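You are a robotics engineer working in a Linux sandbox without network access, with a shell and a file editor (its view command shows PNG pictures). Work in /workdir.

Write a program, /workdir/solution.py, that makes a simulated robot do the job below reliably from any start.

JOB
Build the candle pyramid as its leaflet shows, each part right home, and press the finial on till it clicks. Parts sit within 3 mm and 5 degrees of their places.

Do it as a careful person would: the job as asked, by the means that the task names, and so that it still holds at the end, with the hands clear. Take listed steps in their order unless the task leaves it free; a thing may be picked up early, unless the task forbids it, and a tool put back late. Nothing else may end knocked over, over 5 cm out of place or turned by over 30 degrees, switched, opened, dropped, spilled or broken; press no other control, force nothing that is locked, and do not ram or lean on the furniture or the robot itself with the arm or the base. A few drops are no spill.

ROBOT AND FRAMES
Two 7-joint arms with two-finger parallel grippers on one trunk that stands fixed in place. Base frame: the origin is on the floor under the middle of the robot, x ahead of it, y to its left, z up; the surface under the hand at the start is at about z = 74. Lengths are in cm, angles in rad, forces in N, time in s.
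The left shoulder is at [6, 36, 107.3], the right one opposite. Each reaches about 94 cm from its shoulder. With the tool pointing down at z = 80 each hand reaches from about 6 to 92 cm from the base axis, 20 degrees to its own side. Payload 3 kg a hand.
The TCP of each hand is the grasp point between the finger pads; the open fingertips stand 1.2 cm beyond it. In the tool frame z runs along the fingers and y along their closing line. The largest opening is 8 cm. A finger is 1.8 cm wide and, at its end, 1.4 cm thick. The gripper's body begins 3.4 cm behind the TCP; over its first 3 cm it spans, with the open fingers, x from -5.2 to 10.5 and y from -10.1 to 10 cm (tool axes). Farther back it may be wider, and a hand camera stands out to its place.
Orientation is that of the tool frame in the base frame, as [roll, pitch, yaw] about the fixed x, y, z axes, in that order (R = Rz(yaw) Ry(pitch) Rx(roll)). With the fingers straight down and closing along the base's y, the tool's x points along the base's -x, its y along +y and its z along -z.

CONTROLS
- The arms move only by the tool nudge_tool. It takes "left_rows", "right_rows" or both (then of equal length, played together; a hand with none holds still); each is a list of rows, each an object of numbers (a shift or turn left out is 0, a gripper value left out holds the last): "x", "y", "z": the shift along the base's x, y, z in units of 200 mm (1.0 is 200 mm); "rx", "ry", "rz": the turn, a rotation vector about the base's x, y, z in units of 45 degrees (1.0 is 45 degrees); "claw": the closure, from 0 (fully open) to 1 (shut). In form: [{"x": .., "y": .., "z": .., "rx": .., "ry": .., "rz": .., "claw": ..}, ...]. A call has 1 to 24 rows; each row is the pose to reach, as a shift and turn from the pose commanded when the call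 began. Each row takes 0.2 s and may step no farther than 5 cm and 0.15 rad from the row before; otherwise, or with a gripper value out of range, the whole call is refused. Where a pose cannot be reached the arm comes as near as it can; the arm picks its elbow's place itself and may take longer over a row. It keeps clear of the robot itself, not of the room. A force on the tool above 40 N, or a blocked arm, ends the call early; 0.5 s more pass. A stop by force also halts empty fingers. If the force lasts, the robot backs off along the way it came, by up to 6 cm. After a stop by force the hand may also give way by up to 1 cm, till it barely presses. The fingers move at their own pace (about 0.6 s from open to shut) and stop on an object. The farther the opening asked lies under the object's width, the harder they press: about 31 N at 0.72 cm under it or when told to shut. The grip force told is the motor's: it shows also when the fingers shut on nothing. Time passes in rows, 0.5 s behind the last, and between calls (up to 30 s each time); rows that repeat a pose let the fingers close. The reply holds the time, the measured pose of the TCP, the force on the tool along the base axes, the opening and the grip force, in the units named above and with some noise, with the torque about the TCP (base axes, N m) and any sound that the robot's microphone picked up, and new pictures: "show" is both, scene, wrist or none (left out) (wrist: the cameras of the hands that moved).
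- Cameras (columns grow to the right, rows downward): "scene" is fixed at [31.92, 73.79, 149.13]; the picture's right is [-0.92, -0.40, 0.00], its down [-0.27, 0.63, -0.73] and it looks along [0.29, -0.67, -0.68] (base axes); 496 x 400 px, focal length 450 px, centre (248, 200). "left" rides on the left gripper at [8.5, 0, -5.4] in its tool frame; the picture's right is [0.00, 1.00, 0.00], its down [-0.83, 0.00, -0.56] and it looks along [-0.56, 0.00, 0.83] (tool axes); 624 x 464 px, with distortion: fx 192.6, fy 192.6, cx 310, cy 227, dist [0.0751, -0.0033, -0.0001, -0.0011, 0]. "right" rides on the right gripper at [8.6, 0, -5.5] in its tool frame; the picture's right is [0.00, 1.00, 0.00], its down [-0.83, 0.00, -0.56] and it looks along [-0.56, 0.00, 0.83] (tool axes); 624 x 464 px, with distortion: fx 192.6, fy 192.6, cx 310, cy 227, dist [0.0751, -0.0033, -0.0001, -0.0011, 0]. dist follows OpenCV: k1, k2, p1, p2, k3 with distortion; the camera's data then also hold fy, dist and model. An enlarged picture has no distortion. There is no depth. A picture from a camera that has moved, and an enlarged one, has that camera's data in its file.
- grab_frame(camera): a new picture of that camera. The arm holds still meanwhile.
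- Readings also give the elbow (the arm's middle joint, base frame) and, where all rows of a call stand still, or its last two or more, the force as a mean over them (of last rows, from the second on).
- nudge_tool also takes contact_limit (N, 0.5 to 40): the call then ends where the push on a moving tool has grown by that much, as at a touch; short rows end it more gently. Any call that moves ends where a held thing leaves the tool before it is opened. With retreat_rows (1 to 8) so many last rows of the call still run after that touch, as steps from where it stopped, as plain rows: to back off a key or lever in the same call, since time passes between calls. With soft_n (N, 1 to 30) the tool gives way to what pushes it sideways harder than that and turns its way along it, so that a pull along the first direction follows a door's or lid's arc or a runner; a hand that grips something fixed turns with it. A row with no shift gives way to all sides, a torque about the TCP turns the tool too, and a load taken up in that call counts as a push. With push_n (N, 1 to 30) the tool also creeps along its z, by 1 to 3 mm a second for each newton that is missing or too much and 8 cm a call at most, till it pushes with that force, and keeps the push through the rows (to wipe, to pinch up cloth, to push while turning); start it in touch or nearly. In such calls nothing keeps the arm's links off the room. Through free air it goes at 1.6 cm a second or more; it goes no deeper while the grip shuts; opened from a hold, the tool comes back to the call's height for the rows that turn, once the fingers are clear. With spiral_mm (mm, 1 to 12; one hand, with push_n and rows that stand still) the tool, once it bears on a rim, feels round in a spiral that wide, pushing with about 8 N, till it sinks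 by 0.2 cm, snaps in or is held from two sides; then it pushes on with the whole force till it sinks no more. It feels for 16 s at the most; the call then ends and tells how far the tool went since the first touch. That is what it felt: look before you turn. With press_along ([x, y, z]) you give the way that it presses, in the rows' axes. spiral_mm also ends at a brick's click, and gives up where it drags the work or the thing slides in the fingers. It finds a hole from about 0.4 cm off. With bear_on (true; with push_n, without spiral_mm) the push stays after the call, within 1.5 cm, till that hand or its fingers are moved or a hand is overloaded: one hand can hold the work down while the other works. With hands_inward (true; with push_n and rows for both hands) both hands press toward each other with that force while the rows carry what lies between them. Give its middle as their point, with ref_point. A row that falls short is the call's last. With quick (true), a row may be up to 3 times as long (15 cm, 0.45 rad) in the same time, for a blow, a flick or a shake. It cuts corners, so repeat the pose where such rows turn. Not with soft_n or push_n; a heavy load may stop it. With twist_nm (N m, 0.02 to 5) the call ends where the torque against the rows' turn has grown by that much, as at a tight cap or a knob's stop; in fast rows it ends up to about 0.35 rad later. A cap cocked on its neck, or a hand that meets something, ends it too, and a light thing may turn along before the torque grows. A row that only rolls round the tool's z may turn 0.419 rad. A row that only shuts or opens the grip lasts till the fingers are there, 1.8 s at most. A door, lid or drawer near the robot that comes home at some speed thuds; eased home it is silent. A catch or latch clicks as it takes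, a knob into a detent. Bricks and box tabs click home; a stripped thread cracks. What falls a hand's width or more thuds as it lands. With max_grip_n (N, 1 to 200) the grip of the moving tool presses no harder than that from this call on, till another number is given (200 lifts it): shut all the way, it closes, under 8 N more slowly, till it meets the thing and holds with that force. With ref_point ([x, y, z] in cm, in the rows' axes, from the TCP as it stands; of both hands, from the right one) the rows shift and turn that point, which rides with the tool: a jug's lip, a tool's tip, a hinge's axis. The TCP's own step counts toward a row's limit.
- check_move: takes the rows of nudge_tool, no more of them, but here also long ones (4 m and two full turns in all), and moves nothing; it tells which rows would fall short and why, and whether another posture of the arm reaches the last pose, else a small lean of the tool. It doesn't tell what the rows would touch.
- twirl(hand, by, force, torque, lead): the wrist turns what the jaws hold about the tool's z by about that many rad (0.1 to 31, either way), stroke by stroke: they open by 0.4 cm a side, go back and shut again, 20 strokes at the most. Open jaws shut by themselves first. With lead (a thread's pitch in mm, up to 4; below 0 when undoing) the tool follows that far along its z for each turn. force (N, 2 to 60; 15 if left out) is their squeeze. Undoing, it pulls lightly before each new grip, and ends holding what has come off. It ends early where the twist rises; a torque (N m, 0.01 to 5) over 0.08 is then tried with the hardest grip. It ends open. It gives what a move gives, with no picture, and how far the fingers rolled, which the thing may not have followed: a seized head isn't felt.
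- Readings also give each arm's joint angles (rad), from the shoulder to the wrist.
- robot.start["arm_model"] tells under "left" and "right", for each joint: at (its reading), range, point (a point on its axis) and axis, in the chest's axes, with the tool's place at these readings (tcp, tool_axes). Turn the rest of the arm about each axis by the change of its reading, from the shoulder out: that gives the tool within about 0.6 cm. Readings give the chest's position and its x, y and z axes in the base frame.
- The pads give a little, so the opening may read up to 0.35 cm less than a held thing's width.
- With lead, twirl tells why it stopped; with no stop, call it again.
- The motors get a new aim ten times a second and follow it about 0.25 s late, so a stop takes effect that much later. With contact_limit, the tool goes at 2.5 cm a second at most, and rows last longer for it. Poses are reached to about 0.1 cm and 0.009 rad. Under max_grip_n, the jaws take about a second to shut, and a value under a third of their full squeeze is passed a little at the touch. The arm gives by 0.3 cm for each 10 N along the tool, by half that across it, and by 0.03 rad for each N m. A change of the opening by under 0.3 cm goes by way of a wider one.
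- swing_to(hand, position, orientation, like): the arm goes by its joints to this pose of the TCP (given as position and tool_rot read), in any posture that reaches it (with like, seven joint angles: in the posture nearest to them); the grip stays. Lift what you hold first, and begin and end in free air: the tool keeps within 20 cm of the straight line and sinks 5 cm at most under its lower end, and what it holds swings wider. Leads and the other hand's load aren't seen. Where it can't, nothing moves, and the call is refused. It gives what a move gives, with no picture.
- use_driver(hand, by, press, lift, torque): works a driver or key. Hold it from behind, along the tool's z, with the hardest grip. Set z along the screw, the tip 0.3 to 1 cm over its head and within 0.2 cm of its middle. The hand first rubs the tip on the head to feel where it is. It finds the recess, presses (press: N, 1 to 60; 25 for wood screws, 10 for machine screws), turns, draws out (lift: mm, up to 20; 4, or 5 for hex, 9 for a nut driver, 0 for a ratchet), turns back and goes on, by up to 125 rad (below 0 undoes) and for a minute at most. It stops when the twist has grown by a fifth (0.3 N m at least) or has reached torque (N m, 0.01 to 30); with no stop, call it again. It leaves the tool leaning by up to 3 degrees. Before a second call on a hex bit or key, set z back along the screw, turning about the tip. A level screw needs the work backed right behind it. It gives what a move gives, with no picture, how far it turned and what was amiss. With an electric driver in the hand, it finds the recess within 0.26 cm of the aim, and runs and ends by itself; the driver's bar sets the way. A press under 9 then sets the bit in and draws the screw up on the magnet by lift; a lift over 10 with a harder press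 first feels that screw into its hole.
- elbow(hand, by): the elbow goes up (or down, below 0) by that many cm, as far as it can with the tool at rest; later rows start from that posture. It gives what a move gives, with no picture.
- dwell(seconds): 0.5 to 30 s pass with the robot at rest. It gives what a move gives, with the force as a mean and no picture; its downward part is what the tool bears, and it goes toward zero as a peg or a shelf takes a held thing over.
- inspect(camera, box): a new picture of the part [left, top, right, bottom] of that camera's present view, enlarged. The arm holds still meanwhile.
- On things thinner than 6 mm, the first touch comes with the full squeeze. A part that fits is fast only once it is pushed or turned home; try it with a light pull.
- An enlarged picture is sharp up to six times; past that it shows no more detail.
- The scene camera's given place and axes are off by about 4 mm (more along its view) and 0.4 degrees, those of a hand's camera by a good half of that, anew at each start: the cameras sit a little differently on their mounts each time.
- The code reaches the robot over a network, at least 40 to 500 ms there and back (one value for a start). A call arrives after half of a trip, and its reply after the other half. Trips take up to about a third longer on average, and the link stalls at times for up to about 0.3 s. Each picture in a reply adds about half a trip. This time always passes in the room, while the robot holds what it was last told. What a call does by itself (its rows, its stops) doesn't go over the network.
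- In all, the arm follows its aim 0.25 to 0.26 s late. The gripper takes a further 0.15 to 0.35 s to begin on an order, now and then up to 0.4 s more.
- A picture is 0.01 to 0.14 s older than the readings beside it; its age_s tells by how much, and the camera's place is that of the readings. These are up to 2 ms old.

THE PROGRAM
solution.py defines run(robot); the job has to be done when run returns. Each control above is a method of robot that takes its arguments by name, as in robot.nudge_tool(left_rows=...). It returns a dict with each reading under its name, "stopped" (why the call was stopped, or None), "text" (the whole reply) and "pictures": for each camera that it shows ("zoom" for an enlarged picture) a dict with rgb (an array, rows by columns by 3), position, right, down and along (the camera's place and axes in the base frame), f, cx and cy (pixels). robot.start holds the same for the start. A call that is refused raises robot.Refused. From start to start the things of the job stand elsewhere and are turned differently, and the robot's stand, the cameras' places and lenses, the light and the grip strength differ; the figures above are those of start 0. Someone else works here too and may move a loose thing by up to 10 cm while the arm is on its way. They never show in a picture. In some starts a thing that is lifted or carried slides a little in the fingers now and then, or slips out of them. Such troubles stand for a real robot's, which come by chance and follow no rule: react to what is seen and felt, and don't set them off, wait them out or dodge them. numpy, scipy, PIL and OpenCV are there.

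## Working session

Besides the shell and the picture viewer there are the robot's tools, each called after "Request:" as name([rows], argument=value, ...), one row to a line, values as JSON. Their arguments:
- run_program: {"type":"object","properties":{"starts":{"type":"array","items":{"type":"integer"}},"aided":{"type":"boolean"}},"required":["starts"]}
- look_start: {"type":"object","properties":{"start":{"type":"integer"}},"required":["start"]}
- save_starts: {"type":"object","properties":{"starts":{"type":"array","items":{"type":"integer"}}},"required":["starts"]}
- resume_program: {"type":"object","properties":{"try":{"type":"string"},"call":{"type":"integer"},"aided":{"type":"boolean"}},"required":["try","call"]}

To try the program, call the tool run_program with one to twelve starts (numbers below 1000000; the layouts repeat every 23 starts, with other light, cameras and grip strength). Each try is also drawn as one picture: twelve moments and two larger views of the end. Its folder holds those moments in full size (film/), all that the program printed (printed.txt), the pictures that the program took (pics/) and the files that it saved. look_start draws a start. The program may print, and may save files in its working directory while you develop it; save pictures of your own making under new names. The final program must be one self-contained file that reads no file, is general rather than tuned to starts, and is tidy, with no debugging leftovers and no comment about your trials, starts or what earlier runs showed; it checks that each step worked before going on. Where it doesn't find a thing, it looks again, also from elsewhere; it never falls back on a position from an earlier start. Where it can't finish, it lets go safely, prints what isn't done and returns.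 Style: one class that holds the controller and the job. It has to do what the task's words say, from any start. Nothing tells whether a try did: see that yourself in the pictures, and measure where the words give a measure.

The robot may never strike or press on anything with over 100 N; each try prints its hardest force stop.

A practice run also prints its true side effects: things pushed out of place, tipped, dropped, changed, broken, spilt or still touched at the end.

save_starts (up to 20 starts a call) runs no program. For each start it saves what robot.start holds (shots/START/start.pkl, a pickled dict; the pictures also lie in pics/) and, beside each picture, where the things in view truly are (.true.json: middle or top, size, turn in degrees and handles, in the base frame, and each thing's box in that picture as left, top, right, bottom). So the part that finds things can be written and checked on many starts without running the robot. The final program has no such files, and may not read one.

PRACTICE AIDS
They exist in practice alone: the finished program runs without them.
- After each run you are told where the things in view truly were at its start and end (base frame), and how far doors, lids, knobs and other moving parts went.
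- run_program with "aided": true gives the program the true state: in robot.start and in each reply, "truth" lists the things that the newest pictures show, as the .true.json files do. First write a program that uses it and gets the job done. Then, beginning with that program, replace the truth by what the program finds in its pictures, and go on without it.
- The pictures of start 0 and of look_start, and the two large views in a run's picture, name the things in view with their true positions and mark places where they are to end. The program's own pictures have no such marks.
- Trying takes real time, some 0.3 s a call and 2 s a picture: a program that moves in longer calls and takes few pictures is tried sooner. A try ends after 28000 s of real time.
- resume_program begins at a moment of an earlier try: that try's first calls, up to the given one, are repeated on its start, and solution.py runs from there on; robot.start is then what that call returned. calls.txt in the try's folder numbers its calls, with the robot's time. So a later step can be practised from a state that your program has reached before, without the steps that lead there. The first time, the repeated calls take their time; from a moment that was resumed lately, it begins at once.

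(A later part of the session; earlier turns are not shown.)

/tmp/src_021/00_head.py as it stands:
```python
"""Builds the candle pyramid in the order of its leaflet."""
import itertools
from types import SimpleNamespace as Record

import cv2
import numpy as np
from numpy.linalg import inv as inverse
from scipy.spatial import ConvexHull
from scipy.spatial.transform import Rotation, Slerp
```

```bash
cd /workdir; cat src/00_head.py src/10_geometry.py src/20_parts.py
```

```text
"""Builds the candle pyramid in the order of its leaflet."""
import itertools
import re
from types import SimpleNamespace as Record

import cv2
import numpy as np
from numpy.linalg import inv as inverse
from scipy.spatial import ConvexHull
from scipy.spatial.transform import Rotation, Slerp

# ---------------------------------------------------------------- poses and solids (cm, rad)
UP = np.array([0.0, 0.0, 1.0])


def pose(position=(0, 0, 0), turn=(0, 0, 0)):
    """4x4 pose from a position and a rotation vector."""
    result = np.eye(4)
    result[:3, :3] = cv2.Rodrigues(np.array(turn, float))[0]
    result[:3, 3] = position
    return result


def spin(angle):
    return pose(turn=(0, 0, angle))


def moved(place, points):
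    return points @ place[:3, :3].T + place[:3, 3]


def turn_of(place):
    return Rotation.from_matrix(place[..., :3, :3]).as_rotvec()


def shifted(place, shift=(0, 0, 0), turn=(0, 0, 0)):
    """The pose shifted, and turned about its own origin, along the outer axes."""
    result = pose(turn=turn) @ place
    result[:3, 3] = place[:3, 3] + shift
    return result


def raised(place, height):
    return shifted(place, height * UP)


def length(vectors):
    return np.sqrt(np.square(vectors).sum(-1))


def unit(vectors):
    vectors = np.asarray(vectors, float)
    return vectors / np.maximum(length(vectors), 1e-9)[..., None]


def angle_between(a, b):
    return np.arccos(np.clip((unit(a) * unit(b)).sum(-1), -1, 1))


def turn_between(a, b):
    """The angles by which two poses, or two stacks of poses, are turned against each other."""
    return np.arccos(np.clip(((a[..., :3, :3] * b[..., :3, :3]).sum((-2, -1)) - 1) / 2, -1, 1))


def wrapped(angle, period=2 * np.pi):
    return (angle + period / 2) % period - period / 2


def heading(place):
    return np.arctan2(place[1, 0], place[0, 0])


def levelled(place, direction=UP):
    """The pose turned by the least amount that lays its z axis along the direction."""
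    axis = place[:3, 2]
    return shifted(place, turn=unit(np.cross(axis, direction)) * angle_between(axis, direction))


def polar(radius, angles, height=0.0):
    return np.stack(np.broadcast_arrays(radius * np.cos(angles), radius * np.sin(angles), height), -1)


def circle(radius, corners=24):
    return polar(radius, np.arange(corners) * 2 * np.pi / corners)[:, :2]


def rectangle(x0, x1, y0, y1):
    return [(x0, y0), (x1, y0), (x1, y1), (x0, y1)]


def fractions(span, step):
    count = max(1, int(span / step + 0.537))
    return (np.arange(count) + 0.5) / count


def distance_table(outline):
    """Signed distance to a polygon on a grid, as (table, origin, cell)."""
    cell = max(0.04, np.ptp(outline, axis=0).max() / 160)
    origin = outline.min(0) - 1.5
    shape = ((outline.max(0) + 1.5 - origin) / cell).astype(int) + 1
    grid = origin + cell * np.moveaxis(np.indices(shape), 0, -1)
    nearest, inside = np.full(shape, np.inf), np.zeros(shape, bool)
    for a, b in zip(outline, np.roll(outline, -1, 0)):
        side, offset = b - a, grid - a
        along = np.clip(offset @ side / max(side @ side, 1e-12), 0, 1)
        nearest = np.minimum(nearest, length(offset - along[..., None] * side))
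        left = side[0] * offset[..., 1] - side[1] * offset[..., 0] > 0
        inside ^= ((a[1] <= grid[..., 1]) != (b[1] <= grid[..., 1])) & (left == (side[1] > 0))
    return np.where(inside, -nearest, nearest).astype(np.float32), origin, cell


def make_solid(edges, faces, outline, low, high, lathed, material, place, hollow):
    """edges: rows of point, tangent, two face normals and crease (1 convex, -1 concave, 0 smooth)."""
    def stacked(groups):
        return np.concatenate([np.stack(np.broadcast_arrays(*group), -2).reshape(-1, len(group), 3)
                               for group in groups]) @ place[:3, :3].T

    crease = np.concatenate([np.full(np.prod(np.broadcast(*e[:4]).shape) // 3, e[4]) for e in edges])
    edges, faces = stacked([e[:4] for e in edges]), stacked(faces)
    edges[:, 0] += place[:3, 3]
    faces[:, 0] += place[:3, 3]
    return Record(edges=edges, crease=crease, faces=faces, outline=outline, table=None, low=np.array(low),
                  high=np.array(high), lathed=lathed, material=material, local=inverse(place), hollow=hollow,
                  corners=edges[ConvexHull(edges[:, 0]).vertices, 0])


def crease_of(side, following):
    if angle_between(side, following) < 0.45:
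        return 0
    return 1 if side[0] * following[1] - side[1] * following[0] > 0 else -1


def lathe(material, profile, place=np.eye(4), step=0.2):
    """Solid of revolution about z; the profile runs in (radius, height) from the underside to the top."""
    profile = np.array(profile, float)
    sides = unit(np.diff(profile, axis=0))
    edges, faces = [], []
    for i, (a, b) in enumerate(zip(profile, profile[1:])):
        out, rise = sides[i][1], -sides[i][0]
        if i > 0 and a[0] > 0.05:
            ring = 2 * np.pi * fractions(max(6.3 * a[0], 20 * step), step)
            edges.append((polar(a[0], ring, a[1]), polar(1, ring + np.pi / 2), polar(out, ring, rise),
                          polar(sides[i - 1][1], ring, -sides[i - 1][0]), crease_of(sides[i - 1], sides[i])))
        if abs(out) > 0.1:
            ring, half = 2 * np.pi * fractions(48, 1), np.pi / 48
            line = a + fractions(length(b - a), step)[:, None] * (b - a)
            edges.append((polar(line[:, :1], ring, line[:, 1:]), polar(sides[i][0], ring, sides[i][1]),
                          polar(out, ring - half, rise), polar(out, ring + half, rise), 0))
        for radius, height in a + fractions(length(b - a), 1.6 * step)[:, None] * (b - a):
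            ring = 2 * np.pi * fractions(6.3 * radius, 1.6 * step)
            faces.append((polar(radius, ring, height), polar(out, ring, rise)))
    radius, heights = profile[:, 0].max(), profile[:, 1]
    outline = np.vstack([profile, profile[::-1] * [-1, 1]])
    return make_solid(edges, faces, outline, (-radius, -radius, heights.min()), (radius, radius, heights.max()),
                      True, material, place, False)


def prism(material, outline, bottom, top, place=np.eye(4), step=0.2, hollow=False):
    """A counter-clockwise outline drawn out along z; a hollow one only adds the rims of a hole."""
    outline = np.array(outline, float)
    corners = np.c_[outline, np.zeros(len(outline))]
    sides = np.roll(corners, -1, 0) - corners
    normals = np.cross(unit(sides), UP) * (-1 if hollow else 1)
    heights = (bottom + fractions(top - bottom, step) * (top - bottom))[:, None] * UP
    edges, faces = [], []
    for i, (corner, side, normal) in enumerate(zip(corners, sides, normals)):
        line = corner + fractions(length(side), step)[:, None] * side
        edges += [(line + top * UP, unit(side), normal, UP, 1), (line + bottom * UP, unit(side), normal, -UP, 1)]
        if not hollow:
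            edges.append((corner + heights, UP, normal, normals[i - 1], crease_of(sides[i - 1], side)))
            faces.append((line[::2, None] + heights[::2], normal))
    low, high = outline.min(0), outline.max(0)
    grid = np.array(list(itertools.product(*(a + fractions(b - a, 1.6 * step) * (b - a) for a, b in zip(low, high)))))
    grid = grid[[cv2.pointPolygonTest(outline.astype(np.float32), tuple(p), False) > 0 for p in grid]]
    faces += [(np.c_[grid, np.full(len(grid), z)], way * UP) for z, way in ((top, 1), (bottom, -1))]
    return make_solid(edges, faces, outline, (*low, bottom), (*high, top), False, material, place, hollow)


def block(material, x, y, z, place=np.eye(4), step=0.2):
    return prism(material, rectangle(*x, *y), *z, place, step)


def solid_distance(solid, points):
    """Signed distance of points, given in the solid's own axes."""
    if solid.table is None:
        solid.table = distance_table(solid.outline)
    table, origin, cell = solid.table
    x, y, z = points[..., 0], points[..., 1], points[..., 2]
    u, v = (np.hypot(x, y), z) if solid.lathed else (x, y)
    u, v = (u - origin[0]) / cell + 0.5, (v - origin[1]) / cell + 0.5
    i, j = np.clip(u, 0, table.shape[0] - 1), np.clip(v, 0, table.shape[1] - 1)
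    flat = table[i.astype(int), j.astype(int)] + cell * np.maximum(np.abs(u - i), np.abs(v - j))
    if solid.lathed:
        return flat
    axial = np.maximum(solid.low[2] - z, z - solid.high[2])
    return np.where((flat > 0) & (axial > 0), np.hypot(flat, axial), np.maximum(flat, axial))


def shape_distance(shape, points):
    return np.min([solid_distance(s, moved(s.local, points)) for s in shape.solids], 0)


def make_shape(*solids):
    """Unites solids, leaving out the edges and faces that lie within another of them."""
    shape = Record(solids=[s for s in solids if not s.hollow])
    holes = [s for s in solids if s.hollow]

    def outside(others, points):
        return np.all([np.ones(len(points), bool)] + [solid_distance(o, moved(o.local, points)) > 0 for o in others], 0)

    def rest(solid):
        return [] if solid.hollow else [o for o in shape.solids if o is not solid]

    kept = np.concatenate([outside(rest(s), s.edges[:, 0] - 0.06 * unit(s.edges[:, 2] + s.edges[:, 3])) for s in solids])
    shape.edges = np.concatenate([s.edges for s in solids])[kept]
    shape.crease = np.concatenate([s.crease for s in solids])[kept]
    kept = np.concatenate([outside(rest(s), s.faces[:, 0] + 0.05 * s.faces[:, 1])
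                           & outside(holes, s.faces[:, 0] - 0.05 * s.faces[:, 1]) for s in shape.solids])
    shape.faces = np.concatenate([s.faces for s in shape.solids])[kept]
    shape.materials = np.concatenate([np.full(len(s.faces), s.material) for s in shape.solids])[kept]
    points = shape.edges[:, 0]
    shape.hull = points[ConvexHull(points).vertices]
    shape.middle = (points.min(0) + points.max(0)) / 2
    shape.radius = length(points - shape.middle).max()
    return shape


def hidden(points, eye, bodies):
    """Which points one of the bodies, each a (shape, pose), hides from the eye."""
    result = np.zeros(len(points), bool)
    rays = eye - points
    reach = length(rays)
    rays = rays / reach[:, None]
    for shape, place in bodies:
        offset = moved(place, shape.middle) - points
        along = np.clip((offset * rays).sum(1), 0, reach)
        passing = np.flatnonzero((length(offset - along[:, None] * rays) < shape.radius) & ~result)
        for solid in shape.solids if len(passing) else ():
            local = solid.local @ inverse(place)
            start, way = moved(local, points[passing]), rays[passing] @ local[:3, :3].T + 1e-9
            ends = np.stack([(solid.low - start) / way, (solid.high - start) / way])
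            enter, leave = np.maximum(ends.min(0).max(1), 0.05), np.minimum(ends.max(0).min(1), reach[passing] - 2.5)
            hit = np.flatnonzero(enter < leave)
            if len(hit):
                steps = enter[hit, None] + (leave - enter)[hit, None] * fractions(14, 1)
                depth = solid_distance(solid, start[hit, None] + steps[..., None] * way[hit, None]).min(1)
                result[passing[hit[depth < -0.035]]] = True
    return result


def outline_points(shape, place, eye, others=(), most=500):
    """Indices of the edge samples that show as lines from the eye."""
    sight = moved(inverse(place), eye) - shape.edges[:, 0]
    a, b = ((sight * shape.edges[:, k]).sum(1) > 0 for k in (2, 3))
    index = np.flatnonzero(np.where(a & b, shape.crease != 0, (a ^ b) & (shape.crease >= 0)))
    if len(index) > most:
        index = index[np.linspace(0, len(index) - 1, most).astype(int)]
    return index[~hidden(moved(place, shape.edges[index, 0]), eye, [(shape, place), *others])]


# ---------------------------------------------------------------- the things of the job
PALE, OAK, WALNUT, CHERRY, RED, FIR, BRASS, WHITE, FELT, TABLE, PAPER, STEEL = range(12)
ACROSS_X = pose(turn=np.full(3, 2 * np.pi / 3 / np.sqrt(3)))    # draws a (y, z) outline out along x
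ACROSS_Y = pose(turn=(np.pi / 2, 0, 0))                         # draws an (x, z) outline out along y
BASE_TOP, DISC_TOP, SHAFT_TOP, HUB_TOP, TRAY_TOP = 2.19, 0.77, 14.08, 1.8, 0.9
CUPS = [(x, y, BASE_TOP) for x in (-5.53, 5.53) for y in (-6.59, 6.59)]
PEGS = [spin(k * 2 * np.pi / 3) @ pose((4, 0, DISC_TOP)) for k in range(3)]
SOCKETS = [spin(k * np.pi / 3) @ pose((2, 0, HUB_TOP)) for k in range(6)]
SQUARE = np.array(rectangle(-0.36, 0.36, -0.36, 0.36))


def turned(material, *profile, place=np.eye(4), step=0.2):
    """A lathed solid with flat ends, from its profile as radius, height, radius, height, ..."""
    corners = np.reshape(profile, (-1, 2))
    return lathe(material, np.vstack([corners[0] * (0, 1), corners, corners[-1] * (0, 1)]), place, step)


def bore(radius, bottom, top, x=0.0):
    return prism(WALNUT, circle(radius, 12), bottom, top, pose((x, 0, 0)), hollow=True)


def base_shape():
    angles = np.arange(96) * np.pi / 48
    rim = polar(10.3 + 0.55 * np.abs(np.cos(8 * angles)), angles)[:, :2]
    cups = [turned(BRASS, 1.48, 0, 1.48, .17, .93, .17, .93, 1.45, .98, 1.45, .98, 1.6, .725, 1.6, .725, .2,
                   place=pose(cup)) for cup in CUPS]
    return make_shape(prism(WALNUT, rim, 0, .72, step=.35), turned(WALNUT, 10.3, .7, 10.3, BASE_TOP, step=.35), *cups,
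                      turned(BRASS, 1.2, 0, 1.2, .19, .39, .19, .39, 2.88, .29, 2.98, place=pose((0, 0, BASE_TOP))),
                      bore(.52, .8, BASE_TOP, -7.8), bore(.52, .8, BASE_TOP, 7.8))


def turntable_shape():
    return make_shape(turned(PALE, 5.79, 0, 5.79, DISC_TOP, step=.25),
                      turned(PALE, 1.29, DISC_TOP, 1.1, 1.12, 1.1, 3.39, .6, 4, .6, SHAFT_TOP),
                      turned(BRASS, .328, SHAFT_TOP, .328, 16.89, .25, 16.97), bore(.43, 0, 3),
                      *[turned(PALE, .3, 0, .3, 1.04, .22, 1.12, place=peg) for peg in PEGS])


def pillar_shape():
    half = np.reshape([.38, 0, .484, .12, .484, 1.34, .885, 1.34, .885, 2.15, .57, 2.43, .85, 2.79, .6, 3.25, .85, 5,
                       .896, 6.845], (-1, 2))
    return make_shape(turned(CHERRY, *half, *(half[-2::-1] * (1, -1) + (0, 13.69))))


def bar_shape():
    end, middle = polar(1.6, np.linspace(-2.29, 2.29, 17)) + (7.81, 0, 0), polar(1.8, np.linspace(.73, 2.41, 8))
    half = np.vstack([end, middle])[:, :2]
    return make_shape(prism(WALNUT, np.vstack([half, -half]), 0, 1.38),
                      bore(.553, 0, 1.38, -7.81), bore(.7, 0, 1.38), bore(.553, 0, 1.38, 7.81))


def vane_shape():
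    half = np.reshape([3.2, .55, 7.37, 2, 8.4, 2.18, 9.05, 2.01, 9.66, 1.69, 10.24, .98], (-1, 2))
    blade = np.vstack([half * (1, -1), (10.47, 0), half[::-1]])
    return make_shape(block(PALE, (-.54, 3.27), (-.58, .58), (0, 1.15), step=.15),
                      block(PALE, (-.33, .33), (-.33, .33), (-1.29, .05), step=.12),
                      prism(PALE, blade, -.115, .115, pose((0, 0, .57), (np.pi / 6, 0, 0))))


def tray_shape(*racks):
    return make_shape(block(FELT, (-16, 16), (-12.5, 12.5), (0, TRAY_TOP), step=.45),
                      *[block(OAK, x, y, (TRAY_TOP - .05, top), step=.3) for x, y, top in racks])


def make_kind(name, shape, period, mark, material, rests=(), count=1):
    """period: the turn about z after which it looks the same (0 if round); mark: a point within its main
    material; rests: the (roll, pitch) in degrees in which it can lie, apart from upright."""
    rests = [pose(turn=Rotation.from_euler('xy', rest, degrees=True).as_rotvec()) for rest in [(0, 0), *rests]]
    return Record(name=name, shape=shape, period=period, mark=np.array(mark, float), material=material, rests=rests,
                  count=count, key=None, tray=None, slots=[], carrier=None)


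def detail(shape, inside):
    """The part of a shape whose points pass a test."""
    edges, faces = inside(shape.edges[:, 0]), inside(shape.faces[:, 0])
    return Record(edges=shape.edges[edges], crease=shape.crease[edges], faces=shape.faces[faces],
                  materials=shape.materials[faces], middle=shape.middle, radius=shape.radius)


BASE = make_kind('base', base_shape(), np.pi, (0, 8, BASE_TOP), WALNUT)
TURNTABLE = make_kind('turntable', turntable_shape(), 2 * np.pi / 3, (-3, 0, DISC_TOP), PALE, [(0, 108)])
TREE = make_kind('fir tree', make_shape(
    turned(PALE, 1.1, 0, 1.1, 1.58), bore(.35, 0, 1),
    turned(FIR, 1.49, 1.58, .7, 2.88, 1.195, 2.88, .5, 4.18, .84, 4.18, .04, 5.99)), 0, (0, 0, 2.6), FIR,
    [(0, 103)])
TOADSTOOL = make_kind('toadstool', make_shape(
    turned(WHITE, 1.1, 0, 1.1, 1.42, .95, 1.45, .72, 3.08), bore(.35, 0, 1),
    turned(RED, 1.445, 3.08, 1.39, 3.56, 1.14, 4.05, .85, 4.3, .45, 4.5)), 0, (0, 0, 3.6), RED, [(0, 84)])
ACORN = make_kind('acorn', make_shape(
    turned(WALNUT, 1.1, 0, 1.1, 1.38, .72, 1.4, 1.38, 2.16, 1.37, 2.82), bore(.35, 0, 1),
    turned(CHERRY, 1.22, 2.82, 1.23, 3.89, .785, 4.56, .1, 5.25)), 0, (0, 0, 3.7), CHERRY, [(0, 91)])
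CANDLE = make_kind('candle', make_shape(turned(RED, .6, 0, .694, .09, .694, 5.75, .15, 6.5)), 0, (0, 0, 3), RED,
                   [(0, 90)], 4)
PILLAR = make_kind('pillar', pillar_shape(), 0, (0, 0, 6.85), CHERRY, [(0, 90)], 2)
BAR = make_kind('bridge bar', bar_shape(), np.pi, (3.5, 0, .7), WALNUT, [(90, 0)])
HUB = make_kind('hub', make_shape(
    turned(CHERRY, 2.895, 0, 2.895, HUB_TOP), bore(.374, 0, HUB_TOP),
    *[prism(CHERRY, SQUARE, -1.4, 0, socket, .12, hollow=True) for socket in SOCKETS]), np.pi / 3, (0, 0, .9), CHERRY,
    [(0, 90)])
VANE = make_kind('vane', vane_shape(), 2 * np.pi, (7.6, 0, .57), PALE, [(-37, 8), (-80, -6), (155, 4), (102, -6)], 6)
FINIAL = make_kind('finial', make_shape(
    turned(WALNUT, 1.1, 0, 1.09, .43, .8, .7, 1.11, 1.5, 1.08, 2.41, .68, 2.88, .18, 3.41), bore(.39, 0, 1)), 0,
    (0, 0, 1.7), WALNUT, [(0, 90)])
CANDLE_TRAY = make_kind('candle tray', tray_shape(((10.5, 13.5), (-11, 11), 2.4), ((-3, 7.5), (-9.5, -6.5), 2.4)),
                        2 * np.pi, (0, 0, TRAY_TOP), FELT)
VANE_TRAY = make_kind('vane tray', tray_shape(((-15, 15), (8.8, 11.2), 2.72)), 2 * np.pi, (0, 0, TRAY_TOP), FELT)
LEAFLET = make_kind('leaflet', make_shape(
    prism(PAPER, [(0, 0), (19.8, 0), (12.5, 27.3), (-.2, .5)], -21, 21, ACROSS_Y, .6)), 2 * np.pi, (1, 0, 4), PAPER)

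# What tells how a thing is turned, and where the racks hold parts.
TURNTABLE.key = detail(TURNTABLE.shape, lambda p: (np.abs(length(p[:, :2]) - 4) < .4) & (p[:, 2] > DISC_TOP / 2))
HUB.key = detail(HUB.shape, lambda p: (np.abs(length(p[:, :2]) - 2) < .6) & (p[:, 2] > HUB_TOP / 2))
for tray in CANDLE_TRAY, VANE_TRAY:
    tray.key = detail(tray.shape, lambda p: p[:, 2] > TRAY_TOP + .3)
CANDLE.tray, CANDLE.slots = CANDLE_TRAY, [pose((12, 5.5 * k - 8.25, TRAY_TOP)) for k in range(4)]
PILLAR.tray, PILLAR.slots = CANDLE_TRAY, [pose((x, -8, 1.05)) for x in (-.45, 5.55)]
VANE.tray = VANE_TRAY
VANE.slots = [pose((5.2 * k - 13, 10, 2.74), (0, 0, -np.pi / 2)) @ pose(turn=(0, .05, 0)) for k in range(6)]
```

```bash
cd /workdir; export OMP_NUM_THREADS=1; (timeout 500 python dev/mock.py 6 > /tmp/m6.txt 2>&1 &) ; (timeout 500 python dev/mock.py 18 > /tmp/m18.txt 2>&1 &) ; cat src/25_maps.py src/30_edges.py src/50_arms.py
```

```text
# ---------------------------------------------------------------- height maps of the table
TABLE_HEIGHT = 74.0
MAP_ORIGIN, MAP_CELL, MAP_SHAPE = np.array([20.0, -75.0]), 0.25, (400, 640)
MAP_SPOTS = (MAP_ORIGIN + MAP_CELL * np.moveaxis(np.indices(MAP_SHAPE), 0, -1)).astype(np.float32)


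def cells_of(points):
    return tuple(np.clip((points[..., k] - MAP_ORIGIN[k]) / MAP_CELL + 0.5, 0, MAP_SHAPE[k] - 1).astype(np.int32)
                 for k in (0, 1))


def height_at(heights, points):
    return heights[cells_of(points)]


def disc(radius):
    span = np.arange(-int(radius / MAP_CELL + 0.5), int(radius / MAP_CELL + 0.5) + 1) * MAP_CELL
    return np.uint8(np.hypot(span, span[:, None]) <= radius + MAP_CELL / 2)


def height_map(bodies, ground, ceiling=np.inf):
    """The top of the bodies over each cell, leaving out the solids that reach above the ceiling."""
    heights = np.full(MAP_SHAPE, -np.inf, np.float32)
    for shape, place in bodies:
        for solid in shape.solids:
            points = moved(place, np.vstack([solid.faces[:, 0], solid.edges[:, 0]]))
            if points[:, 2].max() < ceiling:
                np.maximum.at(heights, cells_of(points), points[:, 2])
    return np.maximum(cv2.morphologyEx(np.maximum(heights, 0), cv2.MORPH_CLOSE, np.ones((5, 5))), ground)


# ---------------------------------------------------------------- fitting a shape to pictures
def pixels_of(view, points):
    """Image coordinates and depths of points in a view."""
    local = (points - view.place[:3, 3]) @ view.place[:3, :3]
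    depth = np.maximum(local[..., 2], 0.5)
    return view.f * local[..., :2] / depth[..., None] + view.centre, depth


def in_picture(view, pixels, border=2):
    return np.all((pixels >= border) & (pixels <= np.array(view.image.shape[1::-1]) - 1 - border), -1)


def sampled(image, pixels):
    flat = pixels.reshape(-1, pixels.shape[-2], 2).astype(np.float32)
    values = cv2.remap(image, flat, None, cv2.INTER_LINEAR, borderMode=cv2.BORDER_REPLICATE)
    return values.reshape(pixels.shape[:-1] + image.shape[2:])


def edge_matches(view, shape, place, index, reach):
    """The strongest picture edges within reach (cm) across each of the shape's edge samples."""
    points = moved(place, shape.edges[index, 0])
    pixels, depth = pixels_of(view, points)
    along = pixels_of(view, points + 0.01 * shape.edges[index, 1] @ place[:3, :3].T)[0] - pixels
    good = in_picture(view, pixels, 4) & (length(along) * depth / view.f > 0.0025)
    if good.sum() < 6:
        return None
    points, pixels, along, cell = points[good], pixels[good], unit(along[good]), depth[good] / view.f
    across = along[:, ::-1] * [-1, 1]
    stride = max(1.0, reach / np.median(cell) / 24)
    count = int(reach / np.median(cell) / stride) + 4
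    offsets = np.arange(-count, count + 1) * stride
    line = pixels[:, None] + offsets[:, None] * across[:, None]
    tones = np.mean([sampled(view.image, line + k * 1.5 * along[:, None]) for k in (-1, 0, 1)], 0)
    slope = length(tones[:, 2:] - tones[:, :-2])
    before, peak, after = slope[:, :-2], slope[:, 1:-1], slope[:, 2:]
    strength = peak / (tones[:, 2:-2].mean(-1) + 40) * ((peak > before) & (peak >= after))
    found = offsets[2:-2] + stride * 0.5 * (before - after) / np.minimum(before + after - 2 * peak, -1e-6)
    best = np.argsort(-strength, 1)[:, :5]
    strength, found = np.take_along_axis(strength, best, 1), np.take_along_axis(found, best, 1)
    normals = np.c_[across, -((pixels - view.centre) * across).sum(1) / view.f] @ view.place[:3, :3].T
    return Record(points=points, normals=normals, offsets=found * cell[:, None], cell=cell, index=index[good],
                  weights=strength ** 2 / (strength ** 2 + 0.09 ** 2))


def nearest_edges(matches, expected, spread):
    """Soft choice of each sample's edge around the expected offset, as (offset, weight)."""
    spread = np.maximum(spread, 0.7 * matches.cell)
    likely = matches.weights * np.exp(-0.5 * ((matches.offsets - expected[:, None]) / spread[:, None]) ** 2)
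    sharp = likely ** 2
    offset = (sharp * matches.offsets).sum(1) / np.maximum(sharp.sum(1), 1e-12)
    return offset, likely.max(1) ** 2 / (likely.max(1) + 0.1) / (spread / 0.02) ** 2


def joined(records):
    return Record(**{key: np.concatenate([vars(r)[key] for r in records]) for key in vars(records[0])})


def pose_rates(matches, origin):
    """How each sample moves across its edge when the shape shifts, or turns about the origin."""
    return np.c_[matches.normals, np.cross(matches.points - origin, matches.normals)]


def solve_matches(matches, rates, stiffness, drift, first, last):
    """The step that best lays the samples on their edges, held back by a prior."""
    step = np.zeros(rates.shape[1])
    for spread in np.geomspace(first, last, 6):
        offset, weight = nearest_edges(matches, rates @ step, spread)
        weighted = rates.T * weight / 0.06 ** 2
        firmness = weighted @ rates + stiffness
        step = np.linalg.solve(firmness, weighted @ offset - stiffness @ drift)
    return step, firmness


def fit_shape(shape, start, views, others, reach, spreads, about=None):
    """Refines a pose on the views' edges. spreads: how far it may shift along and turn about the axes of a
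    pose, by default those of the base frame through its middle."""
    first = middle = pose(moved(start, shape.middle)) if about is None else about
    basis, centring = np.kron(np.eye(2), first[:3, :3]), inverse(start) @ first
    stiffness = basis @ np.diag(1 / np.square(spreads)) @ basis.T
    place, fine = start, False
    for attempt in itertools.count():
        if attempt == 0 or fine:
            shown = [outline_points(shape, place, v.place[:3, 3], [*others, *v.hands]) for v in views]
        found = [edge_matches(v, shape, place, index, reach) for v, index in zip(views, shown)]
        if not any(found):
            return Record(place=start, quality=0.0, qualities=[0.0] * len(views), doubt=np.inf)
        matches = joined([m for m in found if m])
        rates = pose_rates(matches, middle[:3, 3])
        drift = np.r_[middle[:3, 3] - first[:3, 3], turn_of(middle @ inverse(first))]
        step, firmness = solve_matches(matches, rates, stiffness, drift, reach / 2, max(reach / 6, 0.015))
        origin, middle = middle[:3, 3], shifted(middle, step[:3], step[3:])
        place = middle @ inverse(centring)
        if fine:
            break
        fine, reach = reach < 0.2, reach / 1.8

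    def quality(m):
        miss = np.abs(m.offsets - (pose_rates(m, origin) @ step)[:, None])
        return (m.weights * np.exp(-0.5 * (miss / np.maximum(0.035, 0.9 * m.cell[:, None])) ** 2)).max(1).mean()

    return Record(place=place, quality=quality(matches), qualities=[quality(m) if m else 0.0 for m in found],
                  doubt=np.sqrt(np.linalg.eigvalsh(np.linalg.inv(firmness)[:3, :3]).max()), found=found)


def calibrate(arms, views, base):
    """Finds from the base's edges how the cameras sit on the hands and how the arms lie to each other; updates
    the arms and the views, and returns the base's pose."""
    stiffness = np.diag(1 / np.square([2, 2, .2, .003, .003, .1, *[.25, .25, .5, .005, .005, .005] * 2, .06, .06, .06]))
    total = np.r_[np.zeros(6), np.ravel([(a.correction[:3, 3], turn_of(a.correction)) for a in arms]), arms[1].shift]
    for reach in 1, .7, .5, .3, .2, .12, .1:
        found, rates = [], []
        for view in views:
            eye, k = view.place[:3, 3], view.arm is arms[1]
            matches = edge_matches(view, BASE.shape, base, outline_points(BASE.shape, base, eye, view.hands), reach)
            if matches:
                camera = -pose_rates(matches, eye) @ np.kron(np.eye(2), view.place[:3, :3])
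                rates.append(np.c_[pose_rates(matches, base[:3, 3]), camera * (1 - k), camera * k, -matches.normals * k])
                found.append(matches)
        step, _ = solve_matches(joined(found), np.vstack(rates), stiffness, total, reach / 2, max(reach / 6, 0.015))
        total, base = total + step, shifted(base, step[:3], step[3:6])
        arms[0].correction, arms[1].correction = (pose(*values) for values in total[6:18].reshape(2, 2, 3))
        arms[1].shift = total[18:]
        for view in views:
            view.place = shifted(view.given @ view.arm.correction, view.arm.shift)
    for arm in arms:
        own = [view for view in views if view.arm is arm]
        rates = np.vstack([np.c_[view.reading[:3, :3], np.eye(3)] for view in own] + [0.1 * np.eye(6)[3:]])
        offsets = np.ravel([view.given[:3, 3] - view.reading[:3, 3] for view in own] + [np.zeros(3)])
        arm.bias = np.linalg.lstsq(rates, offsets, rcond=None)[0][3:]
    return base


# ---------------------------------------------------------------- the hands and the arms
FINGER = make_shape(prism(STEEL, [(0, 1.2), (0, -.5), (.9, -2.2), (.9, -3.4), (2.5, -3.4), (2.5, -2.2), (1.5, -.5),
                                  (1.5, 1.2)], -.9, .9, ACROSS_X, .33))
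PALM = make_shape(
    prism(STEEL, [(-1.8, -3.4), (-2.3, -10.5), (2.3, -10.5), (1.8, -3.4)], -10.3, 10.3, ACROSS_Y, .6),
    prism(STEEL, [(-1.8, -3.5), (-3.2, -9), (-3.2, -11.3), (3.2, -11.3), (3.2, -9), (1.8, -3.5)], -6, 6, ACROSS_Y, .6))
FITTINGS = make_shape(
    block(STEEL, (-5.2, -2), (-1.7, 1.7), (-8.2, -4.4), step=.6),
    prism(STEEL, [(2.5, -9), (2.5, -10.5), (8, -9.2), (11.1, -6.9), (9.2, -4.8), (7.3, -6.1)], -1.3, 1.3, ACROSS_Y, .6),
    prism(STEEL, circle(4.6, 16), -16, -11.2, step=.8), prism(STEEL, circle(5.5, 16), -26, -16, step=1.5),
    block(STEEL, (-2.5, 2.5), (-9.5, 9.5), (-15.5, -11), step=1))
HAND_BALLS = np.array([(0, 0, -2), (0, -5, -7), (0, 5, -7), (6, 0, -7), (0, 0, -15), (0, 0, -23)], float)
FOREARM_BALLS = np.array([(-.5, 0), (4, 0), (8, 0), (8, 7), (6, 14), (2, 20), (0, 27), (0, 35)])    # inward, back
BALL, LINK = 7.0, 6.2   # the radius of these balls against the other arm, and against things
FULL_OPENING = 8.0
CAMERA, CAMERA_PITCH = np.array([8.5, 0, -5.4]), 0.98    # its place on the hand, and its dip with the fingers down


def skin(shape, spacing):
    """Points about that far apart on a shape's surface, those on its creases first."""
    points = np.vstack([shape.edges[shape.crease > 0, 0], shape.faces[:, 0]])
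    return points[np.unique(np.floor(points / spacing), axis=0, return_index=True)[1]].astype(np.float32)


FINGER_SKIN = np.vstack([FINGER.hull, skin(FINGER, 0.6)])
BODY_SKIN = np.vstack([PALM.hull, FITTINGS.hull, skin(PALM, 1.2), skin(FITTINGS, 1.2)])


def finger_places(opening):
    return [spin(angle) @ pose((0, opening / 2, 0)) for angle in (0, np.pi)]


def finger_skin(opening):
    return np.vstack([moved(place, FINGER_SKIN) for place in finger_places(opening)])


def hand_bodies(tool, opening):
    return [(FINGER, tool @ place) for place in finger_places(opening - 0.1)] + [(PALM, tool), (FITTINGS, tool)]


def pointing(position, yaw=0.0, tilt=0.0):
    """A tool pose with the fingers down, tilted ahead (camera low) and then turned about the vertical."""
    return pose(position, (0, 0, yaw)) @ pose(turn=(0, np.pi - tilt, 0))


def frame(position, axes):
    place = pose(position)
    place[:3, :3] = Rotation.from_matrix(np.transpose(axes)).as_matrix()
    return place


def tool_pose(name, reply):
    return pose(reply[f'{name}_position'], Rotation.from_euler('xyz', reply[f'{name}_tool_rot']).as_rotvec())


def camera_pose(picture):
    return frame(picture['position'], [picture[axis] for axis in ('right', 'down', 'along')])


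def make_arm(name, start):
    """An arm's kinematic model in the base frame and its camera, yet to be calibrated."""
    model, chest = start['arm_model'][name], frame(start['chest position'], start['chest axes'])
    axes, (low, high) = unit(model['axis']) @ chest[:3, :3].T, np.transpose(model['range'])
    margins = np.array([.08, .08, .08, .08, .08, .08, .25])
    picture = start['pictures'][name]
    lens = Record(f=picture['f'], centre=np.array([picture['cx'], picture['cy']]), dist=picture['dist'],
                  size=np.array(np.shape(picture['rgb'])[1::-1]),
                  mount=inverse(tool_pose(name, start)) @ camera_pose(picture))
    return Record(name=name, side=1 if name == 'left' else -1, at=np.array(model['at']), axes=axes,
                  points=moved(chest, np.array(model['point'])), crosses=np.cross(np.eye(3), axes[:, None]),
                  home=chest @ frame(model['tcp'], model['tool_axes']),
                  low=np.maximum(low + margins, [-9, -9, -9, 0.62, -2.3, 0.2, -9]),
                  high=np.minimum(high - margins, [9, 9, 9, 9, 2.3, 9, 9]),
                  lens=lens, correction=np.eye(4), shift=np.zeros(3), bias=np.zeros(3), tone=None,
                  play=np.zeros(3), load=None, grip=None, failures=[])


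def arm_chain(arm, joints):
    """The tool's poses, and each joint's points and axes, for rows of joint angles."""
    turn, shift = np.tile(np.eye(3), (len(joints), 1, 1)), 0
    points, axes = np.empty((2, len(joints), 7, 3))
    for k, angle in enumerate((joints - arm.at).T[..., None, None]):
        points[:, k], axes[:, k] = turn @ arm.points[k] + shift, turn @ arm.axes[k]
        cross = arm.crosses[k]
        turn = turn @ (np.eye(3) + np.sin(angle) * cross + (1 - np.cos(angle)) * (cross @ cross))
        shift = points[:, k] - turn @ arm.points[k]
    tools = np.tile(np.eye(4), (len(joints), 1, 1))
    tools[:, :3, :3], tools[:, :3, 3] = turn, shift
    return tools @ arm.home, points, axes


def arm_balls(arm, joints):
    """Centres of the balls that cover the forearm and the wrist."""
    _, points, axes = arm_chain(arm, joints)
    wrist, inward, along = points[:, 5], -arm.side * axes[:, 5], axes[:, 4]
    back = along * np.sign(((points[:, 3] - wrist) * along).sum(1, keepdims=True))
    return wrist[:, None] + FOREARM_BALLS @ np.stack([inward, back], 1)


def spread_over(tools, points):
    """Points given in the tool frame, for each of the tool poses."""
    return points @ tools[:, :3, :3].transpose(0, 2, 1) + tools[:, None, :3, 3]


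def solve_arm(arm, targets):
    """Joint angles with the elbow up for each tool pose, and their strain (infinite where out of reach)."""
    joints = np.tile(arm.at * [1, 1, 0, 1, 0, 1, 1], (len(targets), 1))
    middle, ease = (arm.low + arm.high) / 2, np.array([1, 1, .6, 1, 1, 1, 3])
    for attempt in range(16):
        tools, points, axes = arm_chain(arm, joints)
        twist = np.cross(tools[:, :3, :3], targets[:, :3, :3], axis=1).sum(2)
        error = np.c_[(targets[:, :3, 3] - tools[:, :3, 3]) / 40, twist / 2]
        if attempt == 0:
            match = (tools[:, :3, :2] * targets[:, :3, :2]).sum((1, 2))
            joints[:, 6] += np.arctan2((twist * axes[:, 6]).sum(1), match)
            continue
        rates = np.concatenate([np.cross(axes, tools[:, None, :3, 3] - points) / 40, axes], 2)
        pull = -joints * [0, 0, .15, 0, .1, 0, 0] * (attempt < 12)
        eased = rates * ease[:, None]
        wanted = error - np.einsum('njk,nj->nk', rates, pull)
        step = pull + (eased @ np.linalg.solve(rates.transpose(0, 2, 1) @ eased + 0.004 * np.eye(6),
                                               wanted[..., None]))[..., 0]
        joints += step / np.maximum(1, np.abs(step).max(1, keepdims=True) / 0.5)
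        joints[:, :6] = np.clip(joints[:, :6], arm.low[:6], arm.high[:6])
    joints[:, 6] = middle[6] + wrapped(joints[:, 6] - middle[6])
    margin = np.minimum(joints - arm.low, arm.high - joints)
    crossed = np.maximum(0, -arm.side * points[:, 5, 1] - 8)
    strain = np.square(np.maximum(0, 1 - margin / 0.4)).sum(1) + 0.2 * joints[:, 4] ** 2 + (crossed / 14) ** 2
    return joints, np.where((length(error) < 0.004) & (margin.min(1) >= 0) & (crossed < 28), strain, np.inf)


def within_reach(arm, tools):
    """The tool poses, with those that are too far away drawn in towards the shoulder."""
    tools, far = tools.copy(), np.arange(len(tools))
    for _ in range(10):
        joints, strain = solve_arm(arm, tools[far])
        far = far[np.isinf(strain) & (joints[:, 3] < arm.low[3] + 0.15)]
        if not len(far):
            break
        tools[far, :2, 3] -= 1.5 * unit(tools[far, :2, 3] - arm.points[1, :2])
    return tools
```

```bash
cd /workdir; cat src/60_plans.py
```

```text
# ---------------------------------------------------------------- the leaflet's steps, grips and routes
LEANS = np.radians([0, *np.outer([6, 12, 18, 24, 30, 38, 46, 55, 65, 77, 90], [1, -1]).flat])
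PAD_SPOTS = [((0, 0, .35), 0), ((0, 0, .75), .4), ((.4, 0, .8), 3), ((-.4, 0, .8), 3)]    # with the cost of each
ROUND = [(spin(k * np.pi / 12), 0) for k in range(24)]
ENDS = [(np.eye(4), 0), (spin(np.pi), 0)]
FLIPPED = [(pose((0, 0, 13.69), (0, np.pi, 0)) @ turn, .01) for turn, _ in ROUND]
# The jaws roll a vane's square stem flat if it is off by little; beyond that they may wedge it or roll it over.
STEM = pose((0, 0, .575))
ROLLED = [(STEM @ pose(turn=(angle, 0, 0)) @ inverse(STEM), 20 * angle ** 2 if abs(angle) < .4 else 7)
          for angle in np.radians([0, *np.outer([4, 9, 15, 21, 30, 40], [1, -1]).flat])]
SLIDES = np.array([np.eye(4)] + [pose((x, 0, z), (0, swing, 0)) for x, z, swing in itertools.product(
    np.linspace(-1.2, 1.2, 9), np.linspace(-.9, .9, 7), np.linspace(-.42, .42, 13))])
ALIKE = 0.05                    # the highest cost of an aspect for a part in a rack or a seat
SKEWS = (.45, -.45, .85, -.85)  # by how much (rad) the closing jaws may swing a lying vane round
ON_TIP = pose(turn=(0, 1.25, 0))    # stood on its tip like this and let go, a vane falls face up
RACK_GRIP = Record(tool=pointing((0, 10, 2.6)), width=2.4, cost=0)
VANE_TRAY.opening, VANE_TRAY.aspects = 4.0, np.array([
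    pose((x, 10, 0), (0, 0, yaw)) @ pose((0, -10, 0)) for x in np.linspace(-13, 13, 11) for yaw in (0, np.pi)])


def make_step(kind, number, carrier, seats, depth, holds, opening, aspects=ROUND, lean=0.0, rolls=(0,)):
    """Adds to a kind of part: its step's number in the leaflet; its seats on its carrier and how deep it sinks in
    there; its holds as (x, z, width), the best first; the jaws' opening for it; the motions that leave it alike
    to the jaws, each with a cost; the best lean of the tool, and its rolls about the part's x axis."""
    vars(kind).update(number=number, carrier=carrier, seats=seats, depth=depth, holds=holds, opening=opening, lean=lean,
                      rolls=rolls, grips=None, aspects=np.array([aspect for aspect, _ in aspects]),
                      aspect_costs=np.array([cost for _, cost in aspects]))
    return kind


STEPS = [
    make_step(TURNTABLE, 2, BASE, [pose((0, 0, BASE_TOP + .19))], 2.8, [(0, 13.55, 1.2), (0, 11, 1.2), (0, 8, 1.2)], 3.2),
    make_step(TREE, 3, TURNTABLE, PEGS[:1], 1.12, [(0, 1.58, 2.98)], 4.2, lean=.52),
    make_step(TOADSTOOL, 3, TURNTABLE, PEGS[1:2], 1.12, [(0, 3.25, 2.89), (0, 1.1, 2.2)], 4.2, lean=.52),
    make_step(ACORN, 3, TURNTABLE, PEGS[2:], 1.12, [(0, 2.45, 2.76)], 4.1, lean=.52),
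    make_step(CANDLE, 4, BASE, [pose(cup) @ pose((0, 0, .2)) for cup in CUPS], 1.4,
              [(0, 4.4, 1.39), (0, 5.2, 1.39), (0, 3.6, 1.39)], 3),
    make_step(PILLAR, 5, BASE, [pose((x, 0, BASE_TOP - 1.34)) for x in (-7.8, 7.8)], 1.34,
              [(0, 11.5, 1.77), (0, 7.5, 1.79)], 3.4, ROUND + FLIPPED),
    make_step(BAR, 6, BASE, [pose((0, 0, BASE_TOP + 11.01))], 3.3, [(4, .69, 2.4), (5, .69, 2.4), (4, 1.38, 2.4)], 3.8,
              ENDS),
    make_step(HUB, 7, TURNTABLE, [pose((0, 0, SHAFT_TOP))], 2.9, [(0, .9, 5.79)], 7.4),
    make_step(VANE, 8, HUB, SOCKETS, 1.29, [(2.1, .575, 1.16)], 2.3, ROLLED, rolls=np.arange(4) * np.pi / 2),
    make_step(FINIAL, 9, HUB, [pose((0, 0, HUB_TOP))], 1.1, [(0, 2.1, 2.2), (0, 1.7, 2.2)], 3.5)]


def cost_of(choice):
    return choice.cost


def is_round(kind):
    """Whether the part may sit on its seat turned any way about its axis."""
    return len(kind.aspects) >= len(ROUND)


def grips_of(kind):
    """The tool's poses in the part's frame at which only the pads touch it, the best first."""
    if kind.grips is None:
        points, kind.grips = skin(kind.shape, 0.3), []
        for (rank, (x, z, width)), roll, yaw, lean, (spot, cost) in itertools.product(
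                enumerate(kind.holds), kind.rolls, (0,) if is_round(kind) else (0, np.pi), LEANS, PAD_SPOTS):
            tool = pose((x, 0, z), (roll, 0, 0)) @ pointing((0, 0, 0), yaw, lean) @ inverse(pose(spot))
            local = moved(inverse(tool), points)
            if (all(shape_distance(FINGER, moved(inverse(p), local)).min() > -0.1 for p in finger_places(width))
                    and all(shape_distance(shape, local).min() > 0.25 for shape in (PALM, FITTINGS))):
                cost += 0.8 * rank + 1.5 * abs(lean - kind.lean) + 1.6 * bool(roll)
                kind.grips.append(Record(tool=tool, width=width, cost=cost))
        kind.grips.sort(key=cost_of)
    return kind.grips


def make_room(heights):
    """The heights that fingers and palm keep above at three grades of ease, and those for travel and the arm."""
    def widened(radius, margin):
        return cv2.dilate(heights, disc(radius)) + margin

    wide = arm = heights
    for inner in np.arange(0, LINK, 0.5):
        wide = cv2.dilate(wide, disc(0.5))
        arm = np.maximum(arm, wide + np.float32(np.sqrt(LINK ** 2 - inner ** 2)))
    return Record(fingers=[widened(.25, -.25), widened(.5, -.05), widened(1, .15)], travel=widened(3, 2.5),
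                  body=[widened(.75, .3), widened(1.25, .6), widened(2.25, 1)], arm=[arm, cv2.dilate(arm, disc(2)) + 1])


def headroom(heights, points):
    return (points[..., 2] - height_at(heights, points)).min(-1)


def ease_of(maps, tools, points):
    """How many of the maps the points keep above, for each tool pose."""
    grades = np.zeros(len(tools), int)
    for first in range(0, len(tools), 200):
        spread = spread_over(tools[first:first + 200].astype(np.float32), points)
        cells = cells_of(spread)
        grades[first:first + 200] = sum((spread[..., 2] > heights[cells]).all(1) for heights in maps)
    return grades


def reach_costs(arms, room, tools, opening):
    """For each arm, the cost of coming down on each of the tool poses from above."""
    shape, tools = tools.shape[:-2], tools.reshape(-1, 4, 4)
    costs = np.full((len(arms), len(tools)), np.inf)
    index = np.flatnonzero((tools[:, 2, 2] < 0.1) & (np.abs(tools[:, 2, 1]) < 0.55))
    ease = ease_of(room.fingers, tools[index], np.float32(finger_skin(opening)))
    index, ease = index[ease > 0], ease[ease > 0]
    ease = np.minimum(ease, ease_of(room.body, tools[index], BODY_SKIN))
    index, ease = index[ease > 0], ease[ease > 0]
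    for k, arm in enumerate(arms if len(index) else ()):
        joints, strain = solve_arm(arm, tools[index])
        high = np.isfinite(strain) & (joints[:, 3] < 1.2)
        strain[high] = np.maximum(strain[high], solve_arm(arm, pose(7 * UP) @ tools[index[high]])[1])
        balls = arm_balls(arm, joints)
        free = sum(headroom(heights, balls) > 0 for heights in room.arm)
        costs[k, index] = strain + np.array([0, 4, 1.2, 0])[ease] + np.array([np.inf, 3, 0])[free]
        for failed in arm.failures:
            costs[k] += 3 * np.exp(-length(tools[:, :3, 3] - failed[:3, 3]) / 3 - turn_between(tools, failed) / 0.6)
    return costs.reshape(len(arms), *shape)


def opening_for(kind, skew):
    return kind.opening + 3 * abs(skew)


def handling(arms, room, kind, places, grips, most=np.inf, skew=0.0):
    """By arm, pose of the part and grip: the least cost of having the hand there, turned by the skew about the
    vertical, and the aspect that gives it, out of those that cost the most or less."""
    index = np.flatnonzero(kind.aspect_costs <= most)
    tools = np.array(places)[:, None, None] @ kind.aspects[index, None] @ np.array([grip.tool for grip in grips])
    tools[..., :3, :3] = spin(skew)[:3, :3] @ tools[..., :3, :3]
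    costs = reach_costs(arms, room, tools, opening_for(kind, skew)) + kind.aspect_costs[index, None]
    return costs.min(2), index[costs.argmin(2)]


def free_skews(kind, place, heights):
    """The skews through which a lying part can swing about its hold without meeting anything."""
    pivot, points = moved(place, np.array([kind.holds[0][0], 0, kind.holds[0][1]])), moved(place, skin(kind.shape, 0.5))
    return [skew for skew in SKEWS
            if all(headroom(heights, pivot + moved(spin(share * skew), points - pivot)) > -0.4 for share in (0.5, 1))]


def lies_on(thing, tray):
    return shape_distance(tray.kind.shape, moved(inverse(tray.place) @ thing.place, thing.kind.shape.hull)).min() < 0.2


def is_wedged(arm):
    """Whether the jaws hold a vane's stem by its edges."""
    return arm.load.kind is VANE and arm.opening > VANE.holds[0][2] + 0.12


def places_in_jaws(arm):
    """The poses into which the held part may have slid and swung between the pads, the expected one first; the
    jaws may also have rolled a vane either way."""
    places = [arm.load.place]
    if arm.load.kind is VANE:
        _, y, z = arm.tool[:3, 1] @ places[0][:3, :3]
        nearest = wrapped(np.arctan2(z, y) + np.pi / 4 * is_wedged(arm), np.pi / 2)
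        places = [places[0] @ STEM @ pose(turn=(nearest + k * np.pi / 2, 0, 0)) @ inverse(STEM) for k in (0, -1, 1)]
    return (arm.tool @ SLIDES[:, None] @ inverse(arm.tool) @ places).reshape(-1, 4, 4)


def resting_places(thing, heights, table, centre):
    """Poses in which the part can be laid down on open spots that are neither near the centre nor behind it."""
    kind, level = thing.kind, cv2.morphologyEx(heights, cv2.MORPH_GRADIENT, np.ones((3, 3))) < 0.1
    level &= table & (heights < heights.min() + TRAY_TOP + 0.3)
    space = MAP_CELL * cv2.distanceTransform(np.uint8(level), cv2.DIST_L2, 5)
    space[length(np.minimum(MAP_SPOTS - centre[:2], (0, np.inf))) < 18] = 0
    spots, places = MAP_SPOTS[::5, ::5].reshape(-1, 2), []
    for rest in kind.rests[kind is PILLAR or kind is VANE:] + [ON_TIP] * int(kind is VANE and thing.place[2, 2] < -0.5):
        for k in range(1 if is_round(kind) and abs(rest[2, 2]) > 0.99 else 8):
            attitude = spin(k * np.pi / 4) @ rest @ pose(-kind.shape.middle)
            points = moved(attitude, np.vstack([kind.shape.hull[::4], skin(kind.shape, 1.5)]))
            gaps = height_at(space, spots[:, None] + points[:, :2]).min(1) - 3 * (rest is ON_TIP)
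            scores = np.where(gaps > 1, np.minimum(gaps, 5), -np.inf)
            for i in {np.argmax(scores - 0.12 * length(spots - (60, y))) for y in (30, 0, -30) if gaps.max() > 1}:
                height = height_at(heights, spots[i]) - moved(attitude, kind.shape.hull)[:, 2].min()
                places.append(shifted(attitude, (*spots[i], height)))
    return places


def all_balls(arm, tools, joints):
    """Centres of the balls that cover the hand and the arm, for each tool pose."""
    return np.concatenate([spread_over(tools, HAND_BALLS), arm_balls(arm, joints)], 1)


def ball_gaps(balls, others):
    """For each set of balls, its gap to the other balls."""
    return length(balls[:, :, None] - others.reshape(-1, 3)).min((1, 2)) - 2 * BALL


def routes(arm, target, points, room, low):
    """Ways from the tool's pose to above the target, straight and bowed, that keep its points over the things."""
    start, share = arm.tool, np.linspace(0, 1, 30)
    ends = solve_arm(arm, np.array([start, target]))[0]
    ends[0, 6] = arm.joints[6] + wrapped(ends[0, 6] - arm.joints[6])
    tools = arm_chain(arm, ends[0] + share[:, None] * (ends[1] - ends[0]))[0]
    errors = turn_of(np.array([start @ inverse(tools[0]), target @ inverse(tools[-1])]))
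    tools[:, :3, :3] = Rotation.from_rotvec(np.c_[1 - share, share] @ errors).as_matrix() @ tools[:, :3, :3]
    way = target[:3, 3] - start[:3, 3]
    for bow in (0, .2, -.2, .4, -.4, .6, -.6):
        path = tools.copy()
        path[:, :3, 3] = start[:3, 3] + np.outer(share, way) + np.outer(np.sin(np.pi * share), bow * np.cross(UP, way))
        if low:
            path[:-1, 2, 3] = min(start[2, 3], target[2, 3])
        needed = path[:, 2, 3] - np.minimum(headroom(room.travel, spread_over(path, points)) - 2 * (not low), 0)
        needed[1:-1] = np.max([needed[:-2], needed[1:-1], needed[2:]], 0)
        path[:, 2, 3] = np.minimum(np.maximum.accumulate(needed), np.maximum.accumulate(needed[::-1])[::-1])
        yield within_reach(arm, path)


def paced(path, pace):
    """Poses along a path, each at most the pace (cm) and an eighth of a radian from the one before."""
    spans = np.maximum(length(np.diff(path[:, :3, 3], axis=0)) / pace, turn_between(path[1:], path[:-1]) / 0.125)
    times = np.r_[0, np.cumsum(spans + 1e-6)]
    steps = np.linspace(0, times[-1], int(times[-1]) + 2)[1:]
    poses = np.tile(np.eye(4), (len(steps), 1, 1))
    poses[:, :3, :3] = Slerp(times, Rotation.from_matrix(path[:, :3, :3]))(steps).as_matrix()
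    poses[:, :3, 3] = np.transpose([np.interp(steps, times, path[:, k, 3]) for k in range(3)])
    return poses


def viewpoints(point, distances, elevations):
    """Tool poses from which the hand's camera sees the point clear of the fingers."""
    tools = []
    for distance, elevation, azimuth, (dip, swerve) in itertools.product(
            distances, np.radians(elevations), np.arange(16) * np.pi / 8, [(.2, 0), (.5, 0), (.25, .5), (.25, -.5)]):
        tool = pointing(point + distance * polar(np.cos(elevation), azimuth, np.sin(elevation)),
                        azimuth + np.pi + swerve, CAMERA_PITCH + dip - elevation)
        tools.append(tool @ pose(-CAMERA))
    return np.array(tools)


def nearest_alike(kind, place, expected):
    """Of the poses in which the thing looks as it does at the place, the one nearest to the expected one."""
    turn = heading(inverse(place) @ expected)
    return place @ spin(turn - wrapped(turn, kind.period)) if kind.period else place


def seated_pose(kind, seat, place):
    """The pose on the seat for a part that is now at the place; a round one keeps its spin."""
    if not is_round(kind):
        return seat
    return shifted(levelled(place, seat[:3, 2]), seat[:3, 3] - place[:3, 3])
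```

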